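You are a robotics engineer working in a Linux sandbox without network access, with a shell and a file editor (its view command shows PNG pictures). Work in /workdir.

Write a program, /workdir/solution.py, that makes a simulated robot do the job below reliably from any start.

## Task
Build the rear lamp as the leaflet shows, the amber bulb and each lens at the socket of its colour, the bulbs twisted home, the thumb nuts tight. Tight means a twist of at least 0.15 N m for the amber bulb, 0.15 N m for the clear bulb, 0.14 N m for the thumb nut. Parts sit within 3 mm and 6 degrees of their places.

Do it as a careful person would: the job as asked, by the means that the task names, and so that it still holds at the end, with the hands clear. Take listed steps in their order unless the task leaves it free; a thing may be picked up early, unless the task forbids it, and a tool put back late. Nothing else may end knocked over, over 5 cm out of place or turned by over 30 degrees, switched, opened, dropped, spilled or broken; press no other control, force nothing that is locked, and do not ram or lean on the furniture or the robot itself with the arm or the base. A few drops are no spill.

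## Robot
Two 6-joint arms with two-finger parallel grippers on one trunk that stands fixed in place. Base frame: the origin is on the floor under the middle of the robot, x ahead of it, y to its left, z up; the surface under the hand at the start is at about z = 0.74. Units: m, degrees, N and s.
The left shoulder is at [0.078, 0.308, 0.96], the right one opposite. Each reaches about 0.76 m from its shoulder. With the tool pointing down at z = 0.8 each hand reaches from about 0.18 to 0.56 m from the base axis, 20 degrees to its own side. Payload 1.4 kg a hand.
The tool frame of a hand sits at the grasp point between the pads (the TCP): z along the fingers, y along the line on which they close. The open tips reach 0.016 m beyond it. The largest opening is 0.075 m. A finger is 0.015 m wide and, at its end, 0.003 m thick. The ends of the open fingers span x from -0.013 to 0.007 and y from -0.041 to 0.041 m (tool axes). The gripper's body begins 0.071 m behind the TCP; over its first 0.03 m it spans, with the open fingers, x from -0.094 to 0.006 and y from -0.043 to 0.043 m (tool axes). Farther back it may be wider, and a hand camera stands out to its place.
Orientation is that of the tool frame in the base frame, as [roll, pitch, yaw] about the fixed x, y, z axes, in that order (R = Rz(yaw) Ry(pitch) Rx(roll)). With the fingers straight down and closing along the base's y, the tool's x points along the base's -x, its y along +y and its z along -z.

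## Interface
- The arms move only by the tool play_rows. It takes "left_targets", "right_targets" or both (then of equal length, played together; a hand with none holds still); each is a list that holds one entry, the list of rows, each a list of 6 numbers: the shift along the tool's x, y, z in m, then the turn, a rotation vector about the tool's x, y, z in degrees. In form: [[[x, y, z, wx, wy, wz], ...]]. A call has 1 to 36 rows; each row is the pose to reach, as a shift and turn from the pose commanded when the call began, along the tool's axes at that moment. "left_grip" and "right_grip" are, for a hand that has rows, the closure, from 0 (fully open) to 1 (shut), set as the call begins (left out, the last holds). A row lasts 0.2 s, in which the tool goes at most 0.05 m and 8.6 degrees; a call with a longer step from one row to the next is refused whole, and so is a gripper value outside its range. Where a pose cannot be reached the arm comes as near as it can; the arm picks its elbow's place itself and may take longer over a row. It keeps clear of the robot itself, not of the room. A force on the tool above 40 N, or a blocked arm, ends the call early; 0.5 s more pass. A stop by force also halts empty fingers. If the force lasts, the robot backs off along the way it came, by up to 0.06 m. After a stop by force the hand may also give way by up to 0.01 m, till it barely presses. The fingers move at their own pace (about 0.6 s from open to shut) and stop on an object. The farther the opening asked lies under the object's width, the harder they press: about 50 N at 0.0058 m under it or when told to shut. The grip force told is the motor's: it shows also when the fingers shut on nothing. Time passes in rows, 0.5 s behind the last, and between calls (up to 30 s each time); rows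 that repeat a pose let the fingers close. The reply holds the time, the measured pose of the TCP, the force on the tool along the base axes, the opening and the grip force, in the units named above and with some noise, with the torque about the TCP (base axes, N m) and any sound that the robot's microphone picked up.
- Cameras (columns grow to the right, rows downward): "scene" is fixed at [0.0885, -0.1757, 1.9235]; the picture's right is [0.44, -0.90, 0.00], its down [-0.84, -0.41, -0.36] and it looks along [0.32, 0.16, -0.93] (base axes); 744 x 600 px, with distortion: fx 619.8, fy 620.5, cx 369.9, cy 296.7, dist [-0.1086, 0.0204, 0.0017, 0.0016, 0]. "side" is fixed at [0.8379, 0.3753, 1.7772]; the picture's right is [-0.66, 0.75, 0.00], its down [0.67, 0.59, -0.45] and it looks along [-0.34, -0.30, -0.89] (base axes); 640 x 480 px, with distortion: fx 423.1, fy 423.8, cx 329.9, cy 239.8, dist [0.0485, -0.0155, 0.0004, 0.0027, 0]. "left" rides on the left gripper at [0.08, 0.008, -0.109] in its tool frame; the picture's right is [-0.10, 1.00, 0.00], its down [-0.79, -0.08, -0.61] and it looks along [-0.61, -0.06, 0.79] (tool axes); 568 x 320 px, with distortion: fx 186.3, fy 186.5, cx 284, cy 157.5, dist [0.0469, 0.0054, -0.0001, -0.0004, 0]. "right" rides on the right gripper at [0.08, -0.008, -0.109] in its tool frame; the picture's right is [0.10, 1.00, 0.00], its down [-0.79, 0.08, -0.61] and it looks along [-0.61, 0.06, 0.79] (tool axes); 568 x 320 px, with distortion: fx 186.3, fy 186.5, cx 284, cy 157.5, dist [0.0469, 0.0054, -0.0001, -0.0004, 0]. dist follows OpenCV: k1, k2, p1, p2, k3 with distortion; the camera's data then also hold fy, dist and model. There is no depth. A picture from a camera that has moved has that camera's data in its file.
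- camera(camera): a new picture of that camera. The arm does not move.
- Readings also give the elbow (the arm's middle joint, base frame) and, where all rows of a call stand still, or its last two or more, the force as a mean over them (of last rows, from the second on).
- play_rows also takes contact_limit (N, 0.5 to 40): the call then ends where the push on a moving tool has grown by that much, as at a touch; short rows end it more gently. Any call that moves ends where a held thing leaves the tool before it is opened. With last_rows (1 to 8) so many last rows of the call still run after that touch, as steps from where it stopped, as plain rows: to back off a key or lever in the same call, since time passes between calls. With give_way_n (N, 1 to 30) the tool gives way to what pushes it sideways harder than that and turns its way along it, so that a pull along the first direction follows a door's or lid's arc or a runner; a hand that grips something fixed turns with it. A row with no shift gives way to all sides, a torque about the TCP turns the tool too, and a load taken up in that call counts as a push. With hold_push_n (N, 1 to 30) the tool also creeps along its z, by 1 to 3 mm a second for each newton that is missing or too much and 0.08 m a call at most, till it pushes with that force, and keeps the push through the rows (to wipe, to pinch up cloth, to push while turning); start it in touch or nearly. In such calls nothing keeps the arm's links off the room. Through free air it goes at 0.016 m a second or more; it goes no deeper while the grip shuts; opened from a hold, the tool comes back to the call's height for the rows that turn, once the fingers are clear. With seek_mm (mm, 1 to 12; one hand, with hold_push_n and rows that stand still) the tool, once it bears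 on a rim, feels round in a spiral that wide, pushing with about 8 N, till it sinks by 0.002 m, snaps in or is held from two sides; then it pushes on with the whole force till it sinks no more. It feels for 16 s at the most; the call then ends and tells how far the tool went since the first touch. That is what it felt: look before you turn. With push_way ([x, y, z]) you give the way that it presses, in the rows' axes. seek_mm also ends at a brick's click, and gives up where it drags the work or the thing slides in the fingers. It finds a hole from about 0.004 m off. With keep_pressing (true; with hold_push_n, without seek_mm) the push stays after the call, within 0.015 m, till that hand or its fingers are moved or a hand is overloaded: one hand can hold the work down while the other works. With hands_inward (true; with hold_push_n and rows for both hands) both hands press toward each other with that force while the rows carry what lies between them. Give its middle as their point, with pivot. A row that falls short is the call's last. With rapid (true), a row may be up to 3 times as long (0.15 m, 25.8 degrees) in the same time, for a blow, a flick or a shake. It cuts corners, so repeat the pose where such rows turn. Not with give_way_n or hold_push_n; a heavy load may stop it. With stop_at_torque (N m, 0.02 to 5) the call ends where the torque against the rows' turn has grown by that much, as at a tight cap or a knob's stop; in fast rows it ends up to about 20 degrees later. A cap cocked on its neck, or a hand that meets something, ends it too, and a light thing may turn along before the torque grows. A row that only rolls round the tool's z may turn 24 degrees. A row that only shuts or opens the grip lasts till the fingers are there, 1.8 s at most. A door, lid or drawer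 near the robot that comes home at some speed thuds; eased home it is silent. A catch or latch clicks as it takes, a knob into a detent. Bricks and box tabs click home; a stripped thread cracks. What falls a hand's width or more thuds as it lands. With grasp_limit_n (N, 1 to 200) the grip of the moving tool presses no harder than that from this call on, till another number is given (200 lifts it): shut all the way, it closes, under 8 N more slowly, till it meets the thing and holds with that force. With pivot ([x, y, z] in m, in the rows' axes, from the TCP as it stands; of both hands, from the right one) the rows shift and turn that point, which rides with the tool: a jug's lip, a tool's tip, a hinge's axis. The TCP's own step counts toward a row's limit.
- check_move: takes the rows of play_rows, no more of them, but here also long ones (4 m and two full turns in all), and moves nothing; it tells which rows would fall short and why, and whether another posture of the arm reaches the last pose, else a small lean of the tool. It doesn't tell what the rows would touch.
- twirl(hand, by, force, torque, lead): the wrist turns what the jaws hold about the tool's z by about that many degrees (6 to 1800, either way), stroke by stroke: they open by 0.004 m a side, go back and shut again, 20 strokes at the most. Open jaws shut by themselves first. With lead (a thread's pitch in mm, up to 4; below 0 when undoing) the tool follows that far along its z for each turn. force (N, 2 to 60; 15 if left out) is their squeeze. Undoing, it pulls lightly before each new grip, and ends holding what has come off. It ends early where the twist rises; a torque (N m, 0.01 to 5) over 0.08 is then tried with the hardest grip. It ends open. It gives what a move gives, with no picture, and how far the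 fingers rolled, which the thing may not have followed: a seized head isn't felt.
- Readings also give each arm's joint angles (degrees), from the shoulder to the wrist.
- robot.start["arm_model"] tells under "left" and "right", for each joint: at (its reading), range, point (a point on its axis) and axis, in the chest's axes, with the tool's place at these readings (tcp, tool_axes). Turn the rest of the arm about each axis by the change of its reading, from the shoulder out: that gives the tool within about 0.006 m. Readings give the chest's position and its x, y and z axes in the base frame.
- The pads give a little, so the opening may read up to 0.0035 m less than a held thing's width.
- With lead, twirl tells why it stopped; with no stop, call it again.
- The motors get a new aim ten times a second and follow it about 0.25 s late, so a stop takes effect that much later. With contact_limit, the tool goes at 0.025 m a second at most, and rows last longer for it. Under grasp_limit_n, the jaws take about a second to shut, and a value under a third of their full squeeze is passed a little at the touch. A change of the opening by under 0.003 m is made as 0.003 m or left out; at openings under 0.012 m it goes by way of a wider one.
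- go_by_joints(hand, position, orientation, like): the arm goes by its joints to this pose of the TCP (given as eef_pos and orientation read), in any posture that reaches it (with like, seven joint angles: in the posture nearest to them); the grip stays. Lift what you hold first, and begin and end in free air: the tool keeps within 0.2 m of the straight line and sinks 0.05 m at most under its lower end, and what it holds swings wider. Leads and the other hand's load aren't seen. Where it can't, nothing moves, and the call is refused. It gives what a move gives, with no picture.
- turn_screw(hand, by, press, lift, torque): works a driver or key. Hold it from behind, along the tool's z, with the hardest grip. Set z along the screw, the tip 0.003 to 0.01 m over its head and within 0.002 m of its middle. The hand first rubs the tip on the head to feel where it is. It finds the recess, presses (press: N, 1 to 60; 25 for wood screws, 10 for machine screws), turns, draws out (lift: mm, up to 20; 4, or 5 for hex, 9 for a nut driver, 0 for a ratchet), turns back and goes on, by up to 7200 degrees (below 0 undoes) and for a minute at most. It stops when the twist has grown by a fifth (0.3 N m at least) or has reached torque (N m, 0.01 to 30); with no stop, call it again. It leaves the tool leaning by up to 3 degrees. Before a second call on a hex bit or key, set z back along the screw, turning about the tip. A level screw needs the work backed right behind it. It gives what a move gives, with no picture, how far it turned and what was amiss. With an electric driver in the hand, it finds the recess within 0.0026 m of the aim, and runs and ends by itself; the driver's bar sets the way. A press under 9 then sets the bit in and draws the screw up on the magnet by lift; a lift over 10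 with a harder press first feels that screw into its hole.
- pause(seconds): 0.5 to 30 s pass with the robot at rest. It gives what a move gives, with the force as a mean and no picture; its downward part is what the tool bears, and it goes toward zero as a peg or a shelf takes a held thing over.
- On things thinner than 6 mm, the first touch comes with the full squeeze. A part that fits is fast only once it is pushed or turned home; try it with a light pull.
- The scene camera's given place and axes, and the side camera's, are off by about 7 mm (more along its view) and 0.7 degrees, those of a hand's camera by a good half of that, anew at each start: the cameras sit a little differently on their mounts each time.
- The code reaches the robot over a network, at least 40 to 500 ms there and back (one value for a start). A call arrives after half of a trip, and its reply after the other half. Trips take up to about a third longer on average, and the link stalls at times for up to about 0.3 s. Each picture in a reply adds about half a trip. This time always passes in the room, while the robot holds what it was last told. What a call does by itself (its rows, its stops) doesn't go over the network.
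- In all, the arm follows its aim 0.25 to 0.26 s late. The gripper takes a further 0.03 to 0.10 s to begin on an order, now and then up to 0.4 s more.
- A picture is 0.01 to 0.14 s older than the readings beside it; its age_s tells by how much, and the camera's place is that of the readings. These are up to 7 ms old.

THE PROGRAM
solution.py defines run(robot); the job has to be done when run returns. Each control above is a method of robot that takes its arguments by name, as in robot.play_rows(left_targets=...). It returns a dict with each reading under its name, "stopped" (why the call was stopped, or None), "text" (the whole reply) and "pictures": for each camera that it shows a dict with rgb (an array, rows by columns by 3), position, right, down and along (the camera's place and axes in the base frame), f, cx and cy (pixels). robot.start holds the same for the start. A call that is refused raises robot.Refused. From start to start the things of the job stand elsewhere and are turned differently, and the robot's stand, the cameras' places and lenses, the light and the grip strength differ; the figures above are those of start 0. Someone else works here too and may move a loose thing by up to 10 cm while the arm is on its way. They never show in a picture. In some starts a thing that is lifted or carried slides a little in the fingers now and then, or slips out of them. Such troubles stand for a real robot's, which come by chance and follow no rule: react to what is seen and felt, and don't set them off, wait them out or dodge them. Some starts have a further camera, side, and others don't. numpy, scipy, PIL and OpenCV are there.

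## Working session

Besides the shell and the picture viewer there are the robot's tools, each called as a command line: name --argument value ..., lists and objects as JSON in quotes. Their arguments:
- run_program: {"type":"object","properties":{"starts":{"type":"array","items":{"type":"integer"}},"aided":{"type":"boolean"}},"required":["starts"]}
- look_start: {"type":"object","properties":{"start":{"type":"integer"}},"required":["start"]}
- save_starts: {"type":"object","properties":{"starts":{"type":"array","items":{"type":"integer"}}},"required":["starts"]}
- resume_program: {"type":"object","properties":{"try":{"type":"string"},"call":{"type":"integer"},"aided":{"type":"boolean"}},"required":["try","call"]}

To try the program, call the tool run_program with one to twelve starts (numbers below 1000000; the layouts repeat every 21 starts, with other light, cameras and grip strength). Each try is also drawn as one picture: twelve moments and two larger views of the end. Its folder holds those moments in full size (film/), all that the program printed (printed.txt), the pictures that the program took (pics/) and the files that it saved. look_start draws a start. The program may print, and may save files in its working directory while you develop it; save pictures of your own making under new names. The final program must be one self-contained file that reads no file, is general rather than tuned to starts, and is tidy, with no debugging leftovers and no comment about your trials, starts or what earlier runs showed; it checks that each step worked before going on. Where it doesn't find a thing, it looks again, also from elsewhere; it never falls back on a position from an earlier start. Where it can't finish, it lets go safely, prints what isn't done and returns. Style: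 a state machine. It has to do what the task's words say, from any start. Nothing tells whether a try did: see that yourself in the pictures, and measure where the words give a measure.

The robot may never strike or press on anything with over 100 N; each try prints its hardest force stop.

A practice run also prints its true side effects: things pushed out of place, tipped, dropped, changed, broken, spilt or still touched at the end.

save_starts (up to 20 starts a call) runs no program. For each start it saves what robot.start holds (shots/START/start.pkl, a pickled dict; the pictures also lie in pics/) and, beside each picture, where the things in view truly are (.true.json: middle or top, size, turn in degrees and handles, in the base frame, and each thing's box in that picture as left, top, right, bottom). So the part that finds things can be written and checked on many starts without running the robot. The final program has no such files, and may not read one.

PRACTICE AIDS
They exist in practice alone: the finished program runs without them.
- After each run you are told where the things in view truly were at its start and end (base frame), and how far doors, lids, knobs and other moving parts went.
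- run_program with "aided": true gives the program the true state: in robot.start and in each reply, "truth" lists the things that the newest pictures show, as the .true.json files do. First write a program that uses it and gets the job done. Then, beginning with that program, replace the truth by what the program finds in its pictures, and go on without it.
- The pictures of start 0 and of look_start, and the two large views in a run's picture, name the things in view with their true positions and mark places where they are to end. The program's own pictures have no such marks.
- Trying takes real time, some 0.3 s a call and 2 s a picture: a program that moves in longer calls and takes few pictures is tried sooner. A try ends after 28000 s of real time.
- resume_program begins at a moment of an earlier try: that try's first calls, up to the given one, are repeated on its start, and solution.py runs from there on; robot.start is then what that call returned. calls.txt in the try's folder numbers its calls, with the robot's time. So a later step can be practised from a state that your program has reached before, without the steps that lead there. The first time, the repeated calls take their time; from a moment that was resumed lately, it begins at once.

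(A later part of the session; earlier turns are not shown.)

```bash
cd /workdir && cat src/p1_geom.py src/p2_shapes.py
```

```text
"""Builds the rear lamp: reflectors, bulbs, seal, lenses, bezel and thumb nuts, in the leaflet's order."""
import collections
import enum
import functools
import itertools

import cv2
import numpy as np
from scipy.ndimage import map_coordinates
from scipy.spatial.transform import Rotation

# ---------------------------------------------------------------- geometry

MM = 0.001
BENCH = 0.74
UP = np.array([0.0, 0.0, 1.0])
rad, deg, norm = np.radians, np.degrees, np.linalg.norm


def rot(v):
    return cv2.Rodrigues(np.asarray(v, float))[0]


def rotvec(R):
    return Rotation.from_matrix(R).as_rotvec()


def rot_x(a):
    c, s = np.cos(a), np.sin(a)
    return np.array([[1, 0, 0], [0, c, -s], [0, s, c]])


def rot_y(a):
    c, s = np.cos(a), np.sin(a)
    return np.array([[c, 0, s], [0, 1, 0], [-s, 0, c]])


def rot_z(a):
    c, s = np.cos(a), np.sin(a)
    return np.array([[c, -s, 0], [s, c, 0], [0, 0, 1]])


def pose(R=np.eye(3), p=(0, 0, 0)):
    T = np.eye(4)
    T[:3, :3], T[:3, 3] = R, p
    return T


def shift(x=0.0, y=0.0, z=0.0):
    return pose(p=(x, y, z))


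def on_bench(x, y, yaw=0.0, height=0.0):
    return pose(rot_z(yaw), (x, y, BENCH + height))


def inv(T):
    return pose(T[:3, :3].T, -T[:3, :3].T @ T[:3, 3])


def apply(T, P):
    return np.asarray(P, float) @ T[:3, :3].T + T[:3, 3]


def at_places(P, places):
    """The points P of a thing on the bench, for each row x, y, yaw of places."""
    x, y, yaw = np.moveaxis(places[..., None], -2, 0)
    c, s = np.cos(yaw), np.sin(yaw)
    return np.stack([x + c * P[:, 0] - s * P[:, 1], y + s * P[:, 0] + c * P[:, 1], 0 * x + BENCH + P[:, 2]], -1)


def moved(T, d):
    """T shifted by d[:3] and turned about its own origin by d[3:], both in base axes."""
    out = T.copy()
    out[..., :3, :3], out[..., :3, 3] = rot(d[3:]) @ T[..., :3, :3], T[..., :3, 3] + d[:3]
    return out


def gap(A, B):
    """The d for which moved(A, d) is B."""
    return np.r_[B[:3, 3] - A[:3, 3], rotvec(B[:3, :3] @ A[:3, :3].T)]


def lever(r):
    """Carries a small shift and turn to a point that lies r from its centre."""
    A = np.eye(6)
    A[:3, 3:] = [[0, r[2], -r[1]], [-r[2], 0, r[0]], [r[1], -r[0], 0]]
    return A


def unit(v):
    return v / (norm(v, axis=-1, keepdims=True) + 1e-12)


def heading(v):
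    return np.arctan2(v[1], v[0])


def wrap(a):
    return (a + np.pi) % (2 * np.pi) - np.pi


def ramp(x, low, high):
    return np.clip((x - low) / (high - low), 0, 1)


def tilt_of(T):
    return np.arccos(np.clip(T[2, 2], -1, 1))


def spread(xy, z, tilt, yaw):
    """Covariance of a pose from its standard deviations in mm and degrees."""
    return np.diag(np.r_[xy * MM, xy * MM, z * MM, rad([tilt, tilt, yaw])] ** 2)


def box(xs, ys, zs, step=1000):
    """Points on the faces of a box that is given in mm."""
    axes = [np.linspace(a, b, int(np.ceil((b - a) / step)) + 1) for a, b in (xs, ys, zs)]
    P = np.array(list(itertools.product(*axes)))
    return P[((P == P.min(0)) | (P == P.max(0))).any(1)] * MM


# ---------------------------------------------------------------- kinematics

HANDS = ("left", "right")
SIDE = {"left": 1, "right": -1}
ARM_BASE = {hand: np.array([0.06, 0.3 * SIDE[hand], 0.96]) for hand in HANDS}
SHOULDER, UPPER_ARM, FOREARM, WRIST, ELBOW_BEND = 0.02, 0.264, 0.25224, 0.074, rad(13.763)
WRIST_TO_TCP = np.array([0.044, 0.0, 0.1663])
JOINT_LOW = rad([-145, -85, 21, -85, -85, -115])
JOINT_HIGH = rad([145, 115, 170, 86, 85, 115])
OPENING = 0.075


def forward(hand, q):
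    """Nominal tool pose, and the places of shoulder, elbow and both wrist joints."""
    R = rot_z(q[0])
    shoulder = ARM_BASE[hand] + R[:, 0] * SHOULDER
    elbow = shoulder + (R @ rot_y(q[1]))[:, 2] * UPPER_ARM
    pitch = elbow + (R @ rot_y(q[1] + q[2] - ELBOW_BEND))[:, 2] * FOREARM
    R = R @ rot_y(q[1] + q[2] + q[3])
    wrist = pitch + R[:, 2] * WRIST
    R = R @ rot_x(q[4]) @ rot_z(q[5])
    return pose(R, wrist + R @ WRIST_TO_TCP), (shoulder, elbow, pitch, wrist)


def inverse(hand, T):
    """Nominal joint angles for a tool pose, or for a stack of them; NaN beyond the arm's length."""
    R = T[..., :3, :3]
    w = T[..., :3, 3] - R @ WRIST_TO_TCP - ARM_BASE[hand]
    swing = np.arctan2(w[..., 1], w[..., 0])
    c, s = np.cos(swing)[..., None], np.sin(swing)[..., None]
    ahead, across = c * R[..., 0, :] + s * R[..., 1, :], c * R[..., 1, :] - s * R[..., 0, :]
    pitch = np.arctan2(ahead[..., 2], R[..., 2, 2]) % (2 * np.pi)
    x = np.hypot(w[..., 0], w[..., 1]) - SHOULDER - WRIST * np.sin(pitch)
    z = w[..., 2] - WRIST * np.cos(pitch)
    c = (x * x + z * z - UPPER_ARM ** 2 - FOREARM ** 2) / (2 * UPPER_ARM * FOREARM)
    bend = np.arccos(np.where(np.abs(c) <= 1, c, np.nan))
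    lift = np.arctan2(x, z) - np.arctan2(FOREARM * np.sin(bend), UPPER_ARM + FOREARM * c)
    elbow = bend + ELBOW_BEND
    return np.stack([swing, lift, elbow, pitch - lift - elbow, np.arcsin(np.clip(-across[..., 2], -1, 1)),
                     np.arctan2(across[..., 0], across[..., 1])], -1)


def pointing_down(yaw, lean=0.0, towards=0.0):
    """Tool axes with the camera looking along yaw, and the fingers leant by lean towards a heading."""
    axis = np.array([np.sin(towards), -np.cos(towards), 0.0])
    return rot(axis * lean) @ rot_z(yaw) @ np.diag([-1.0, 1.0, -1.0])


# ---------------------------------------------------------------- shapes

# How the inside of an edge differs from its outside in a picture, and in which of a view's channels that may show.
DARK, BRIGHT, BLUE, WARM, SHINY, ANY = range(6)
CHANNELS = {DARK: [0], BRIGHT: [1], BLUE: [2], WARM: [3], SHINY: [1, 2], ANY: [4, 5, 6]}


def edge_set(points, steps, outward, tone):
    """Rows of: point, step along the edge, direction out of the material, tone."""
    return np.c_[points, steps, outward, np.full(len(points), tone)]


def circle(r, z, tone, x=0.0, inward=False):
    n = int(np.clip(2 * np.pi * r / (2 * MM), 16, 64))
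    a = np.arange(n) * 2 * np.pi / n
    out = np.c_[np.cos(a), np.sin(a), 0 * a]
    return edge_set(out * r + (x, 0, z), np.cross(UP, out) * 2 * np.pi * r / n, -out if inward else out, tone)


class Lathe:
    """A solid of revolution about z; its profile, and that of its bore, is rows of radius and height in mm.
    Its outline shows from the height seen_from up. A clear one does not hide the other pieces of its thing."""

    def __init__(self, profile, tone=None, rings=(), bore=None, seen_from=0, clear=False):
        self.r, self.z = np.array(profile, float).T * MM
        self.seen_from, self.clear = seen_from * MM, clear
        self.tone, self.bore = tone, bore and np.array(bore).T[::-1] * MM
        self.rings = [circle(r * MM, z * MM, t, inward=inward) for r, z, t, inward in rings]
        self.centre = np.array([0, 0, (self.z[0] + self.z[-1]) / 2])
        self.radius = np.hypot(self.r.max(), np.ptp(self.z) / 2)
        self.cloud = np.vstack([circle(r, z, 0)[::2, :3] for r, z in zip(self.r, self.z)])

    def distance(self, P):
        z, r = P[..., 2], np.hypot(P[..., 0], P[..., 1])
        side = r - np.interp(z, self.z, self.r)
        if self.bore is not None:
            side = np.maximum(side, np.interp(z, *self.bore) - r)
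        return np.maximum(side, np.maximum(self.z[0] - z, z - self.z[-1]))

    def edges(self, eye):
        E = np.vstack(self.rings + (self.silhouette(eye) if self.tone is not None else []) + [np.zeros((0, 10))])
        return E[E[:, 2] >= self.seen_from]

    def silhouette(self, eye):
        faces = np.vstack([(0, -1), unit(np.c_[np.diff(self.z), -np.diff(self.r)]), (0, 1)])
        found = []
        for i, (r, z) in enumerate(zip(self.r, self.z)):
            below, above = faces[i], faces[i + 1]
            if below[0] * above[1] - below[1] * above[0] > 0:
                E = circle(r, z, self.tone)
                sight = np.c_[E[:, 6:8] @ eye[:2] - r, np.full(len(E), eye[2] - z)]
                mean = unit(below + above)
                E[:, 6:9] = E[:, 6:9] * mean[0] + UP * mean[1]
                found.append(E[(sight @ below) * (sight @ above) < 0])
            if i + 1 < len(self.r) and above[0] > 0.05:
                c = (r - above[1] * (eye[2] - z) / above[0]) / (norm(eye[:2]) + 1e-9)
                for a in heading(eye) + np.arccos(c) * np.array([1, -1]) if abs(c) < 1 else ():
                    out = np.array([np.cos(a), np.sin(a), 0])
                    span = out * (self.r[i + 1] - r) + UP * (self.z[i + 1] - z)
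                    n = int(np.ceil(norm(span) / (2 * MM)))
                    points = out * r + UP * z + np.outer((np.arange(n) + 0.5) / n, span)
                    normal = out * above[0] + UP * above[1]
                    found.append(edge_set(points, np.tile(span / n, (n, 1)), np.tile(normal, (n, 1)), self.tone))
        return found


class Slab:
    """A plate with round corners and round holes along its length (mm). Its outline is seen at its
    top edge or, where the wall faces the eye, at its foot; a mirroring wall shows only the height seen_at."""

    def __init__(self, length, width, corner, height, tone=None, holes=(), fillet=0, seen_at=None):
        self.half = np.array([length, width]) / 2 * MM
        self.corner, self.height, self.fillet, self.clear = corner * MM, height * MM, fillet * MM, False
        self.levels = (0, self.height) if seen_at is None else (seen_at * MM, seen_at * MM)
        self.holes = [(x * MM, r * MM) for x, r, _ in holes]
        self.centre = np.array([0, 0, self.height / 2])
        self.radius = norm(np.r_[self.half, self.height / 2])
        rim = self.outline(0 if tone is None else tone)
        self.cloud = np.vstack([rim[::3, :3], rim[::3, :3] + UP * self.height])
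        self.rim = np.vstack([rim[:0 if tone is None else None]]
                             + [circle(r * MM, 0, t, x * MM, True) for x, r, t in holes if t is not None])

    def outline(self, tone):
        arc = circle(self.corner, 0, tone)
        arc = arc[np.abs(arc[:, 6:8]).min(1) > 0.01]
        arc[:, :2] += np.sign(arc[:, 6:8]) * (self.half - self.corner)
        found = [arc]
        for axis, sign in itertools.product((0, 1), (1, -1)):
            span = 2 * (self.half[axis] - self.corner)
            n = int(np.ceil(span / (4 * MM)))
            along, out = np.eye(3)[axis], sign * np.eye(3)[1 - axis]
            points = np.outer((np.arange(n) + 0.5) / n - 0.5, along * span) + out * self.half[1 - axis]
            found.append(edge_set(points, np.tile(along * span / n, (n, 1)), np.tile(out, (n, 1)), tone))
        return np.vstack(found)

    def distance(self, P):
        d = np.abs(P[..., :2]) - (self.half - self.corner)
        side = norm(np.maximum(d, 0), axis=-1) + np.minimum(d.max(-1), 0) - self.corner
        for x, r in self.holes:
            side = np.maximum(side, r - np.hypot(P[..., 0] - x, P[..., 1]))
        side, end = side + self.fillet, np.maximum(-P[..., 2], P[..., 2] - self.height) + self.fillet
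        return np.where((side > 0) & (end > 0), np.hypot(side, end), np.maximum(side, end)) - self.fillet

    def edges(self, eye):
        E = self.rim.copy()
        out, up = unit(np.c_[((eye - E[:, :3]) * E[:, 6:9]).sum(1), np.full(len(E), eye[2])]).T
        E[:, 2] = np.where(out > 0, *self.levels) + self.fillet * (np.sign(out) - out)
        E[:, :3] += E[:, 6:9] * self.fillet * (up - 1)[:, None]
        return E


PITCH, STUD_X = 74, 138
SOCKETS, STUDS = np.array([-PITCH, 0, PITCH]) * MM, np.array([-STUD_X, STUD_X]) * MM
GLOBE = 37 * MM


def openings(r, tone, stud_r=None, stud_tone=None):
    return ([(x, r, tone) for x in (-PITCH, 0, PITCH)]
            + [(x, stud_r, stud_tone) for x in (-STUD_X, STUD_X) if stud_r])


def lens_shape(tone):
    return Lathe([(33, 0), (33, 3), (29, 3.1), (27, 27), (24, 28), (23, 32), (17, 35), (6, 38)], tone)


def bulb_shape(tone):
    return Lathe([(7.5, 0), (7.5, 18), (7.7, 21), (9.6, 27), (12.2, 32.5), (13, 37), (12.3, 41.2), (10.2, 45),
                  (7, 48), (3, 49.7)], tone, seen_from=19, clear=True)


HOUSING = Slab(306, 80, 25, 30, DARK, openings(22, None), fillet=3)
SOCKET = Lathe([(11, 0), (11, 26.5)], bore=[(7.7, 0), (7.7, 26.5)],
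               rings=[(11.1, 26.5, BRIGHT, False), (7.5, 26.5, BRIGHT, True)])
STUD = Lathe([(3, 33), (3, 47.5), (2, 49)], BRIGHT)
GLAND = Slab(16, 14, 2, 20)
BOWL = [(15, 0), (22, 22.9), (27, 23), (27, 32)]
REFLECTOR = Lathe(BOWL, bore=[(11.5, 0), (19, 23), (23.5, 32)],
                  rings=[(24.4, 31.3, BRIGHT, True), (27, 31.3, SHINY, False)])
REFLECTOR_WALL = Lathe(BOWL, ANY, clear=True)
SEAL = Slab(306, 80, 25, 2, BLUE, openings(27.2, BLUE, 7, BLUE))
BEZEL = Slab(306, 80, 25, 6, ANY, openings(30.2, ANY, 4), seen_at=4.5)
LENS = {"amber": lens_shape(WARM), "red": lens_shape(WARM), "clear": lens_shape(ANY)}
BULB = {"amber": bulb_shape(WARM), "clear": bulb_shape(ANY)}
BULB_CAP = Lathe([(7.5, 0), (7.5, 17.5)], ANY, rings=[(7, 18, BRIGHT, False)])
NUT = Lathe([(7.8, 0), (7.8, 2.95), (9.7, 3), (9.7, 13), (8.5, 14)], DARK)
BULB_BLOCK = Slab(170, 40, 4, 16, WARM, [(x, 8.5, DARK) for x in (-55, 0, 55)])
REFLECTOR_BLOCK = Slab(236, 50, 6, 8, WARM)
PEG = Lathe([(11, 8), (11, 14)])
REST_SPINE, REST_BAR = Slab(244, 30, 1, 8), Slab(9, 88, 1, 17)
LEAFLET_FOOT, LEAFLET_SHEET = Slab(4, 440, 1, 2), Slab(315, 440, 1, 2)

# A finger, level by level from its tip: z, the x of its sloping back, and its thickness (mm).
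FINGER = np.array([(16, -7, 2.2), (8, -13, 3.8), (0, -19, 6), (-10, -28, 8.5), (-20, -38, 11), (-30, -47, 14.5),
                   (-40, -57, 18.5), (-50, -72, 24), (-58, -94, 28), (-71, -94, 28)]) * MM
FINGER_FRONT = 6.5 * MM
TIP = np.array([(FINGER_FRONT, 0, FINGER[0, 0]), (FINGER[0, 1], 0, FINGER[0, 0])])


def finger_corners(width, sign):
    return np.array([[(x, sign * (width / 2 + t), z) for x in (FINGER_FRONT, back) for t in (0, thick)]
                     for z, back, thick in FINGER])


@functools.cache
def gripper_cloud(millimetres):
    """Points on fingers, body and camera in the tool frame, at an opening."""
    camera = pose(rot_y(-np.arctan2(0.61, 0.79)), (0.08, 0, -0.109))
    points = [box((-94, 6), (-45, 45), (-101, -71), 15), box((-74, -14), (-30, 30), (-170, -110), 20),
              apply(camera, box((-10, 10), (-26, 26), (-21, 0), 11)), box((0, 60), (-10, 10), (-135, -120), 20)]
    for z in np.r_[16:-12:-4, -12:-72:-10] * MM:
        back, thick = (np.interp(-z, -FINGER[:, 0], FINGER[:, k]) for k in (1, 2))
        xs = np.linspace(back, FINGER_FRONT, 4 if z > -0.02 else 7)
        points.append([(x, sign * (millimetres * MM / 2 + t), z) for x in xs for t in (0, thick) for sign in (1, -1)])
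    return np.vstack(points)


class Fingers:
    """The outline that the open fingers show to their own camera, in the tool frame: up the outer edge, over the
    tip and down the inner edge, as x, distance from the pad's face and z (mm)."""
    CORNERS = np.array([(6.5, 15.1, -30), (6.5, 7.5, -12), (6.5, 5.1, 1.1), (6.5, 2.8, 14), (5.2, 3.2, 16.5),
                        (6.9, 0, 14.1), (-3.3, 0, 14.7), (-13, 0.5, 8), (-28, 1.1, -10), (-47, 2.6, -30)]) * MM
    clear = True

    def __init__(self):
        found = []
        for sign in (1, -1):
            for i, (a, b) in enumerate(itertools.pairwise((self.CORNERS + (0, OPENING / 2, 0)) * (1, sign, 1))):
                n = int(np.ceil(norm(b - a) / (2 * MM)))
                out = (1, 0, 1) if i == 4 else (0, sign if i < 4 else -sign, 0)
                points = a + np.outer((np.arange(n) + 0.5) / n, b - a)
                found.append(edge_set(points, np.tile((b - a) / n, (n, 1)), np.tile(out, (n, 1)), DARK))
        self.outline = np.vstack(found)

    def edges(self, eye):
        return self.outline
```

```bash
cd /workdir && cat src/p3_vision.py; cat exp/dev.py
```

```text
# ---------------------------------------------------------------- seeing

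class View:
    """A picture with its camera. T is the best estimate of the camera's pose."""

    def __init__(self, picture):
        self.rgb = np.ascontiguousarray(picture["rgb"])
        self.height, self.width = self.rgb.shape[:2]
        self.focal = np.array([picture["f"], picture.get("fy", picture["f"])])
        self.centre = np.array([picture["cx"], picture["cy"]])
        self.dist = np.array(picture.get("dist", np.zeros(5)), float)
        u, _, v = np.linalg.svd(np.c_[picture["right"], picture["down"], picture["along"]])
        self.told = pose(u @ v, picture["position"])
        self.T = self.told
        self.blind = np.zeros((self.height, self.width), np.uint8)
        self.lab = cv2.cvtColor(self.rgb.astype(np.float32) / 255, cv2.COLOR_RGB2Lab)
        light, a, b = cv2.split(self.lab)
        value = self.rgb.max(2).astype(np.float32)
        # Scaled so that a plain edge steps by one or more.
        self.channels = np.stack([-light / 10, value / 25, -b / 9, (a + 0.6 * b) / 12, light / 8, a / 4, b / 4])
        self.slopes = {}

    def pixels(self, P):
        depth = np.maximum(P[..., 2], 1e-3)
        x, y = np.clip(P[..., 0] / depth, -2, 2), np.clip(P[..., 1] / depth, -2, 2)
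        k1, k2, p1, p2, k3 = self.dist
        r2 = x * x + y * y
        f = 1 + r2 * (k1 + r2 * (k2 + r2 * k3))
        return np.stack([x * f + 2 * p1 * x * y + p2 * (r2 + 2 * x * x),
                         y * f + p1 * (r2 + 2 * y * y) + 2 * p2 * x * y], -1) * self.focal + self.centre

    def project(self, P):
        return self.pixels(apply(inv(self.T), P))

    def shows(self, P, border=3):
        """Whether points lie in the picture and clear of the gripper."""
        C = apply(inv(self.T), P)
        u = self.pixels(C)
        inside = (C[:, 2] > 0.02) & (u >= border).all(1) & (u < (self.width - border, self.height - border)).all(1)
        i = np.where(inside[:, None], u + 0.5, 0).astype(int)
        return inside & (self.blind[i[:, 1], i[:, 0]] == 0)

    def blank(self, P, margin):
        hull = cv2.convexHull(np.round(self.project(P)).astype(np.int32))
        cv2.fillConvexPoly(self.blind, hull, 1)
        cv2.polylines(self.blind, [hull], True, 1, 2 * margin + 1)

    def slope(self, blur):
        """Gradients of the channels, scaled so that a step of one gives one at any blur."""
        if blur not in self.slopes:
            soft = np.stack([cv2.GaussianBlur(t, (0, 0), blur) for t in self.channels])
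            self.slopes[blur] = np.stack(np.gradient(soft, axis=(2, 1)), -1) * np.float32(2.5 * np.hypot(blur, 1))
        return self.slopes[blur]


def edge_step(tone, steps):
    return norm(steps, axis=0) if tone == ANY else np.max(steps, axis=0)


class Contour:
    """The visible edges of a set of pieces at the pose T: where they fall in the picture, and how they move.
    The pieces after the first are details, and count less."""

    def __init__(self, view, pieces, T, others=()):
        eye = view.T[:3, 3]
        placed = [(shape, T @ offset) for shape, offset in pieces]
        found = []
        for i, (shape, A) in enumerate(placed):
            E, R = shape.edges(apply(inv(A), eye)), A[:3, :3].T
            found.append(np.c_[apply(A, E[:, :3]), E[:, 3:6] @ R, E[:, 6:9] @ R, E[:, 9], np.full(len(E), 0.4 if i else 1)])
        E = np.vstack(found)
        E = E[view.shows(E[:, :3])]
        E = E[~hidden(E[:, :3], eye, [piece for piece in placed if not piece[0].clear] + list(others))]
        self.points, self.tone = E[:, :3], E[:, 9].astype(int)
        self.at = view.project(self.points)
        step = view.project(self.points + E[:, 3:6]) - self.at
        normal = unit(np.c_[step[:, 1], -step[:, 0]])
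        outward = view.project(self.points + E[:, 6:9] * 1e-4) - self.at
        self.normal = normal * np.sign((normal * outward).sum(1))[:, None]
        self.weight = np.minimum(norm(step, axis=1) / 2, 3) * E[:, 10]
        self.tolerance = np.maximum(0.8, 0.45 * MM * view.focal[0] / norm(self.points - eye, axis=1))
        slide = np.stack([view.project(self.points + e * 1e-5) - self.at for e in np.eye(3)], -1) / 1e-5
        self.flow = np.concatenate([slide, np.cross((self.points - T[:3, 3])[:, None], slide)], -1)

    def match(self, view, reach):
        """For each point, the distance along its normal to the best edge, and whether there is one."""
        s = np.arange(-reach - 1, reach + 1.01, 0.5)
        along = np.c_[-self.normal[:, 1], self.normal[:, 0]]
        X = (self.at[:, None, None] + s[:, None, None] * self.normal[:, None, None]
             + np.array([-0.8, 0, 0.8])[:, None] * along[:, None, None])
        steps = np.zeros((len(X), len(s) - 4))
        for tone in np.unique(self.tone):
            rows = self.tone == tone
            v = np.array([map_coordinates(view.channels[c], [X[rows, ..., 1], X[rows, ..., 0]], order=1, mode="nearest")
                          for c in CHANNELS[tone]]).mean(-1)
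            steps[rows] = edge_step(tone, v[..., :-4] - v[..., 4:])
            if tone == BLUE:
                steps[rows] *= ramp(v[0, :, :-4], 0.6, 1.2)
        s = s[2:-2]
        peaks = np.zeros(steps.shape, bool)
        peaks[:, 1:-1] = (steps[:, 1:-1] >= steps[:, :-2]) & (steps[:, 1:-1] > steps[:, 2:])
        merit = np.where(peaks, np.sqrt(np.maximum(steps, 0)) * np.exp(-0.5 * (s / reach) ** 2), 0)
        k, i = np.clip(merit.argmax(1), 1, len(s) - 2), np.arange(len(X))
        before, best, after = steps[i, k - 1], steps[i, k], steps[i, k + 1]
        fine = np.clip(0.5 * (before - after) / np.minimum(before - 2 * best + after, -1e-6), -0.5, 0.5)
        return s[k] + 0.5 * fine, (merit.max(1) > 0) & (best > 0.3)


def hidden(P, eye, placed):
    """Which points are hidden from the eye by the placed shapes."""
    sight = unit(eye - P)
    out = np.zeros(len(P), bool)
    for shape, A in placed:
        to_centre = apply(A, shape.centre) - P
        nearest = (to_centre * sight).sum(1)
        i = np.nonzero(~out & (norm(np.cross(to_centre, sight), axis=1) < shape.radius) & (nearest > -shape.radius))[0]
        if len(i):
            first = np.maximum(nearest[i] - shape.radius, 2 * MM)
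            t = first[:, None] + np.arange(0, 2 * shape.radius, 2.5 * MM)
            inside = shape.distance(apply(inv(A), P[i, None] + t[..., None] * sight[i, None])) < -0.3 * MM
            out[i] = (inside & (t < norm(eye - P[i], axis=1)[:, None])).any(1)
    return out


def coarse_search(view, contour, cov):
    """Tries a grid of poses over the ways in which the contour is most unsure; gives the best and the grid's step."""
    pick = np.linspace(0, len(contour.at) - 1, min(len(contour.at), 110)).astype(int)
    at, normal, weight, tone = (a[pick] for a in (contour.at, contour.normal, contour.weight, contour.tone))
    root = np.linalg.cholesky(cov + 1e-14 * np.eye(6))
    flow = contour.flow[pick] @ root
    across = np.einsum("nk,nkj->nj", normal, flow) * np.sqrt(weight / weight.sum())[:, None]
    _, sizes, ways = np.linalg.svd(across, full_matrices=False)
    step = 1.0
    while np.prod(2 * np.floor(3 * sizes / step) + 1) > 12000:
        step *= 1.2
    axes = [np.arange(-n, n + 1) * step / max(size, 1e-9) for size, n in zip(sizes, np.floor(3 * sizes / step))]
    grid = np.stack(np.meshgrid(*axes), -1).reshape(-1, 6)
    grid = grid[norm(grid, axis=1) < 3.6] @ ways
    u = np.round(at + np.einsum("nkj,gj->gnk", flow, grid)).astype(int)
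    x, y = np.clip(u[..., 0], 0, view.width - 1), np.clip(u[..., 1], 0, view.height - 1)
    slopes = view.slope(float(np.ceil(step * 1.4) / 2))
    fall = np.zeros(x.shape)
    for kind in np.unique(tone):
        rows = tone == kind
        steps = [-(slopes[c, y[:, rows], x[:, rows]] * normal[rows]).sum(-1) for c in CHANNELS[kind]]
        fall[:, rows] = np.clip(edge_step(kind, steps), -0.3, 4)
    merit = np.where(view.blind[y, x] | (x != u[..., 0]) | (y != u[..., 1]), 0.2, fall / (1 + np.abs(fall)))
    score = merit @ weight / weight.sum() - 0.004 * (grid ** 2).sum(1)
    return root @ grid[score.argmax()], step


CHANCE_FIT, LEAST_EVIDENCE = 0.35, 14


class Sighting:
    """A pose fitted to a picture. fit is the share of the visible contour that lies on edges, and surprise is
    the square of how far the pose lies from the expected one, in standard deviations."""

    def __init__(self, T, information=None, fit=0.0, length=0.0, surprise=0.0):
        self.T, self.information, self.fit, self.length, self.surprise = T, information, fit, length, surprise

    def good(self, fit=0.55, length=10):
        return self.fit >= fit and self.length >= length

    def evidence(self, handicap=0.0):
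        """How much more of its contour lies on edges than would by chance."""
        return (self.fit - CHANCE_FIT - handicap) * self.length - self.surprise / 2 if self.good() else -np.inf


def locate(view, pieces, T0, cov, others=()):
    """Fits the pieces, expected at T0 with the covariance cov, to the edges of the picture."""
    T, step, window = T0, 1.0, cov
    for _ in range(2):
        contour = Contour(view, pieces, T, others)
        if len(contour.at) < 8:
            return Sighting(T0)
        d, step = coarse_search(view, contour, window)
        T = moved(T, d)
        if step < 1.5:
            break
        across = np.einsum("nk,nkj->nj", contour.normal, contour.flow)
        window = np.linalg.inv(np.linalg.inv(cov) + across.T @ across / len(across) / (1.5 * step) ** 2)
    # The seventh unknown is how many pixels the whole outline looks fatter than it is.
    prior = np.zeros((7, 7))
    prior[:6, :6], prior[6, 6] = np.linalg.inv(cov), 1 / 0.25 ** 2
    fat = 0.0
    for reach in (max(3.0, 2 * round(step)), 2.5, 2.0, 2.0):
        contour = Contour(view, pieces, T, others)
        if len(contour.at) < 8:
            return Sighting(T0)
        miss, found = contour.match(view, reach)
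        J = np.c_[np.einsum("nk,nkj->nj", contour.normal, contour.flow), np.ones(len(miss))]
        length = contour.weight.sum()
        trust = contour.weight * found * min(1, 40 / length) / 0.35 ** 2
        x, start = np.r_[np.zeros(6), fat], np.r_[gap(T0, T), 0]
        for _ in range(6):
            w = trust / (1 + ((miss - J @ x) / (reach / 4)) ** 2)
            data = J.T @ (J * w[:, None])
            x = np.linalg.solve(data + prior, J.T @ (w * miss) - prior @ start)
        T, fat = moved(T, x[:6]), x[6]
    information = data[:6, :6] - np.outer(data[:6, 6], data[:6, 6]) / (data[6, 6] + prior[6, 6])
    fit = contour.weight[found & (np.abs(miss - J @ x) < contour.tolerance)].sum() / length
    return Sighting(T, information, fit, length, gap(T0, T) @ prior[:6, :6] @ gap(T0, T))


# ---------------------------------------------------------------- what is known

class Belief:
    """One Kalman filter over the errors of both arms, of the cameras and of the places of all things."""

    def __init__(self):
        self.cov = np.zeros((0, 0))
        self.slots = {}

    def reset(self, owner, cov):
        if owner not in self.slots:
            self.slots[owner] = slice(len(self.cov), len(self.cov) + len(cov))
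            self.cov = np.pad(self.cov, (0, len(cov)))
        s = self.slots[owner]
        self.cov[s], self.cov[:, s] = 0, 0
        self.cov[s, s] = cov

    def loosen(self, owner, cov):
        self.cov[self.slots[owner], self.slots[owner]] += cov

    def fade(self, owner, keep, variance):
        s = self.slots[owner]
        self.cov[s] *= keep[:, None]
        self.cov[:, s] *= keep
        self.loosen(owner, np.diag((1 - keep ** 2) * variance))

    def rows(self, blocks):
        H = np.zeros((len(blocks[0][1]), len(self.cov)))
        for owner, block in blocks:
            H[:, self.slots[owner]] += block
        return H

    def expected(self, blocks):
        """Covariance of an apparent pose that hangs on the given (owner, Jacobian) blocks."""
        H = self.rows(blocks)
        return H @ self.cov @ H.T + spread(0.15, 0.15, 0.1, 0.1)

    def learn(self, blocks, residual, information):
        """Moves all owners until residual() is gone, and takes in what the picture told."""
        weigh = np.linalg.inv(self.expected(blocks))
        link = self.cov @ self.rows(blocks).T
        for _ in range(2):
            change = link @ weigh @ residual()
            for owner, s in self.slots.items():
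                owner.nudge(change[s])
        self.cov -= link @ (weigh - weigh @ np.linalg.inv(weigh + information) @ weigh) @ link.T
        self.cov = (self.cov + self.cov.T) / 2


class Thing:
    """A rigid set of (shape, offset) pieces. It rides on its parent (an arm or a thing), if it has one."""

    def __init__(self, belief, name, shape, extras=()):
        self.belief, self.name, self.shape, self.extras = belief, name, shape, list(extras)
        self.put(np.eye(4), np.zeros((6, 6)))

    def put(self, T, cov, parent=None):
        self.parent, self.local = parent, T if parent is None else inv(parent.T) @ T
        self.belief.reset(self, self.axes().T @ cov @ self.axes())

    def loosen(self, cov):
        self.belief.loosen(self, self.axes().T @ cov @ self.axes())

    def nudge(self, d):
        self.local = moved(self.local, d)

    def axes(self):
        return np.eye(6) if self.parent is None else np.kron(np.eye(2), self.parent.T[:3, :3])

    @property
    def T(self):
        return self.local if self.parent is None else self.parent.T @ self.local

    def blocks(self):
        """How its pose hangs on the unknowns of the belief."""
        if self.parent is None:
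            return [(self, self.axes())]
        carry = lever(self.T[:3, 3] - self.parent.T[:3, 3])
        return [(self, self.axes())] + [(owner, carry @ block) for owner, block in self.parent.blocks()]

    def pieces(self):
        return [(self.shape, np.eye(4))] + self.extras

    def features(self):
        """The pieces by which it is found in a picture."""
        return self.pieces()

    def placed(self):
        T = self.T
        return [(shape, T @ offset) for shape, offset in self.pieces()]

    def cloud(self):
        return np.vstack([apply(A, shape.cloud) for shape, A in self.placed()])

    def distance_to(self, T):
        """How far its points would move at most, were it at T."""
        return norm(apply(T, self.shape.cloud) - apply(self.T, self.shape.cloud), axis=1).max()

    def middle(self):
        return apply(self.T, self.shape.centre)


import pickle,sys,types,time,os,traceback
np.set_printoptions(precision=1,suppress=True,linewidth=250)
LOG=open('log.txt','w')
def say(*a): print(*a,file=LOG,flush=True)
sys.modules['sol']=types.ModuleType('sol')
for _k,_v in list(globals().items()):
    if isinstance(_v,type) and _v.__module__ in(__name__,'builtins','__main__') and _k[0]!='_':
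        try: _v.__module__='sol'; setattr(sys.modules['sol'],_k,_v)
        except TypeError: pass
class Counting:
    def __init__(s,robot,n=0): s.r,s.n,s.start,s.Refused,s.truth,s.t,s.last=robot,n,robot.start,robot.Refused,[],0,None
    def __getattr__(s,k):
        if k.startswith('_'): raise AttributeError(k)
        f=getattr(s.r,k)
        def g(**kw):
            s.n+=1; r=f(**kw); s.t=r.get('time_s',s.t); s.last=r
            if k=='camera': s.truth=r.get('truth') or []
            elif JOB[0] and JOB[0].hands.arm:
                h=JOB[0].hands.arm.hand; fr=sys._getframe(1); names=[]
                while fr and len(names)<9: names.append(fr.f_code.co_name); fr=fr.f_back
                PEND.append((s.n,h,[x for x in names if x not in('g','play','follow')][:2]))
            for l in r['text'].split('\n'):
                if 'sound' in l or 'heard' in l or 'out of reach' in l: say('  !!',s.n,l[:160])
            return r
        return g
RB=[None]; JOB=[None]; PEND=[]; TR=open('trace.txt','w')
TN={'housing':'lamp housing','seal':'blue seal','bezel':'chrome bezel','reflector':'reflector bowl'}
def true_of(t):
    c=[u for u in RB[0].truth if u['name']==TN.get(t.name,t.name)]
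    return min(c,key=lambda u:norm(u['centre']-t.middle())) if c else None
def terr(t):
    u=true_of(t)
    if not u: return ''
    c=np.array(u['centre'])
    if t.name=='housing': y=rad(u['yaw']); c=c+.007*np.array([np.sin(y),-np.cos(y),0]); c[2]=t.middle()[2]
    return f"e{np.round((t.middle()-c)*1e3).astype(int).tolist()}".replace(' ','')+(f"t{u['tilt']:.0f}/{deg(tilt_of(t.T)):.0f}" if u['tilt'] or tilt_of(t.T)>.03 else '')
def overlay(view,sets,k=2):
    im=cv2.resize((255*(view.rgb[...,::-1]/255.)**0.75).astype(np.uint8),None,fx=k,fy=k,interpolation=cv2.INTER_CUBIC)
    for pts,col in sets:
        for u in pts: cv2.circle(im,tuple(np.round((u+0.5)*k-0.5).astype(int)),0,col,-1)
    return im
SEEN=[]
def flush():
    if not SEEN: return
    view=SEEN[0][0]; best={}
    for v,t,s,st,at,took in SEEN: best.setdefault(t,[]).append((s,st,at,took))
    o=[]; marks=[]
    for t,l in best.items():
        k=next((e for e in l if e[3]),None); e=k or max(l,key=lambda e:e[0].fit)
        o.append(f"{t.name.replace('reflector','refl').replace('thumb ','')}{'' if k else '?'} {l[0][0].fit:.2f}"+(f">{e[0].fit:.2f}" if e is not l[0] else f"~{max(x[0].fit for x in l[1:]):.2f}" if len(l)>1 else '')+f"/{e[0].length:.0f}{terr(t)}"); marks.append((e[2],(0,255,0) if k else (0,0,255)))
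    say(f'  L{view.n}',' | '.join(o)); cv2.imwrite(f'L_{view.n}.jpg',overlay(view,marks),[1,92]); SEEN.clear()
def wrap_(cls,name,after=None,before=None):
    f=getattr(cls,name)
    def g(self,*a,**k):
        if before: before(self,*a,**k)
        r=f(self,*a,**k)
        if after: after(r,self,*a,**k)
        return r
    setattr(cls,name,g)
def _pic(v,W,eye):
    v.n=RB[0].n
wrap_(World,'picture',_pic,lambda *a:flush())
wrap_(World,'sight',lambda s,W,a,v,t,st=None:SEEN.append([v,t,s,st,Contour(v,t.features(),s.T,[p for u in W.things(t) for p in u.placed()]).at,False]))
def _took(r,W,eye,v,t,s):
    for e in SEEN:
        if e[2] is s: e[5]=True
wrap_(World,'take_in',_took)
wrap_(Arm,'play',None,lambda *a,**k:flush())
def _rd(r,a,reply):
    if PEND and JOB[0]:
        n,h,names=PEND.pop(); PEND.clear(); H=JOB[0].world.housing
        print(n,h[0],*names,'tcp',(a.T[:3,3]-(0,0,BENCH))*1e3,'inH',apply(inv(H.T),(a.held.T if a.held else a.T)[:3,3])*1e3,'lag',deg(a.aim-a.q) if 0 else '','w',round(a.width*1e3,1),a.squeeze,a.force,round(a.moment[2],2),file=TR,flush=True)
wrap_(Arm,'read',_rd)
wrap_(World,'survey',lambda r,W,eye:say('  survey',getattr(eye,'name',None) or eye.hand,np.array(W.edges)*1e3,' | '.join(f"{t.name} {'LOST' if t.status==0 else terr(t)}" for t in W.items if t.status<2)))
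def _chk(s,W,a,v,t,st=None):
    if sys._getframe(2).f_code.co_name=='check': say(f"  {'astray' if st else 'seated'} {s.fit:.2f} d{t.distance_to(s.T)*1e3:.1f} {(inv(t.T)@s.T)[:3,3]*1e3} t{deg(tilt_of(inv(t.T)@s.T)):.0f}")
_s=World.sight
def _sight(W,a,v,t,st=None):
    s=_s(W,a,v,t,st)
    if sys._getframe(1).f_code.co_name=='check': say(f"  {'astray' if st else 'seated'} {s.fit:.2f} d{t.distance_to(s.T)*1e3:.1f} {(inv(t.T)@s.T)[:3,3]*1e3} t{deg(tilt_of(inv(t.T)@s.T)):.0f}")
    return s
World.sight=_sight
wrap_(Hands,'rub_in',None,lambda *a:say('  rub in'))
wrap_(Arm,'shut',lambda r,a,f:say(f'  shut {a.width*1e3:.1f} {a.squeeze} z{a.T[2,3]*1e3-740:.0f}'))
def _pick(H,p,w):
    T=p.T@w.spin@w.grip.tool; say(f'  pick {p.name} {p.middle()*1e3} {w.arm.hand} cost {w.cost:.1f} lean {deg(np.arccos(-T[2,2])):.0f} pitch {deg(np.arccos(-w.grip.tool[2,2])):.0f} -> {w.goal[:3,3]*1e3}')
wrap_(Hands,'pick_up',None,_pick)
wrap_(Hands,'pull',None,lambda H,s,p:say('  pull',s,p*1e3))
wrap_(Hands,'stir',None,lambda H,T,r:say('  stir',gap(T,H.arm.T)[:3]*1e3,H.arm.force))
def _rel(H,T,cov,parent=None):
    p=H.arm.held; say('  release',p.name,'off',(inv(T)@p.T)[:3,3]*1e3,'tilt',round(deg(tilt_of(inv(T)@p.T)),1),'F',H.arm.force)
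wrap_(Hands,'let_go',None,_rel)
wrap_(Arm,'settle',lambda r,a,T,*t:say('  settled',gap(T,a.T)[:3]*1e3,RB[0].n-a._n),lambda a,T,*t:setattr(a,'_n',RB[0].n))
TQ=[]
def _fol(r,a,path,free=True):
    if sys._getframe(2).f_code.co_name=='swing':
        if not free or len(path)<3: TQ.append(round(a.moment[2]*100))
def _opn(a,w):
    if TQ: say('  torque',*TQ,'w',round(a.width*1e3,1),'turned',round(JOB[0].item.turned)); TQ.clear()
wrap_(Arm,'follow',_fol); wrap_(Arm,'open',None,_opn)
wrap_(Hands,'turn_home',None,lambda H,p,a,pit,f,l:say('  turn',p.name,a.hand,pit,round(deg(f)),round(deg(l))))
_print=print
def print(*a,**k):
    if 'file' in k: return _print(*a,**k)
    flush(); say('  **',*a); a[0].startswith(('The lamp','Not done')) and _print(*a)
def save(J,state):
    r=RB[0]; eyes=J.world.arms+J.world.cameras
    for e in eyes: e.robot=None
    pickle.dump((J,state.name,r.n),open(f'ck_{r.n}.pkl','wb'))
    for e in eyes: e.robot=r
def upgrade(J):
    w=J.world; b=Belief(); w.__dict__.setdefault('mishaps',[]); J.__dict__.setdefault('fits_left',0)
    for t in w.items:
        if not isinstance(t,Block):
            f=type(t)(b,t.colour) if hasattr(t,'colour') else type(t)(b); t.shape,t.extras=f.shape,f.extras
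    for t in w.blocks+list(w.rests.values()):
        for sh,_ in t.pieces(): sh.clear=False; sh.seen_from=0
def load(robot,path):
    J,state,n=pickle.load(open(path,'rb')); RB[0]=Counting(robot,n)
    for e in J.world.arms+J.world.cameras: e.robot=RB[0]
    for a in J.world.arms: a.aim_known=a.aim_known
    upgrade(J); JOB[0]=J; return J,State[state]
def drive(J,state,until=lambda J,s:False):
    t0=time.time()
    try:
        while state is not State.END and not until(J,state):
            if state is not State.CHOOSE: save(J,state); say(f'{state.name} {J.item.name if J.item else ""} @{RB[0].n} t{RB[0].t:.0f}')
            state=J.step(state); flush()
    except Exception:
        say(traceback.format_exc()); _print(traceback.format_exc()[-600:])
    say('END',state.name,'calls',RB[0].n,'t',RB[0].t,'real',round(time.time()-t0),'cpu',round(time.process_time()),'setbacks',J.setbacks); _print('setbacks',J.setbacks)
def run(robot):
    RB[0]=Counting(robot); JOB[0]=J=Job(RB[0]); drive(J,State.START,UNTIL)
UNTIL=lambda J,s:False
```

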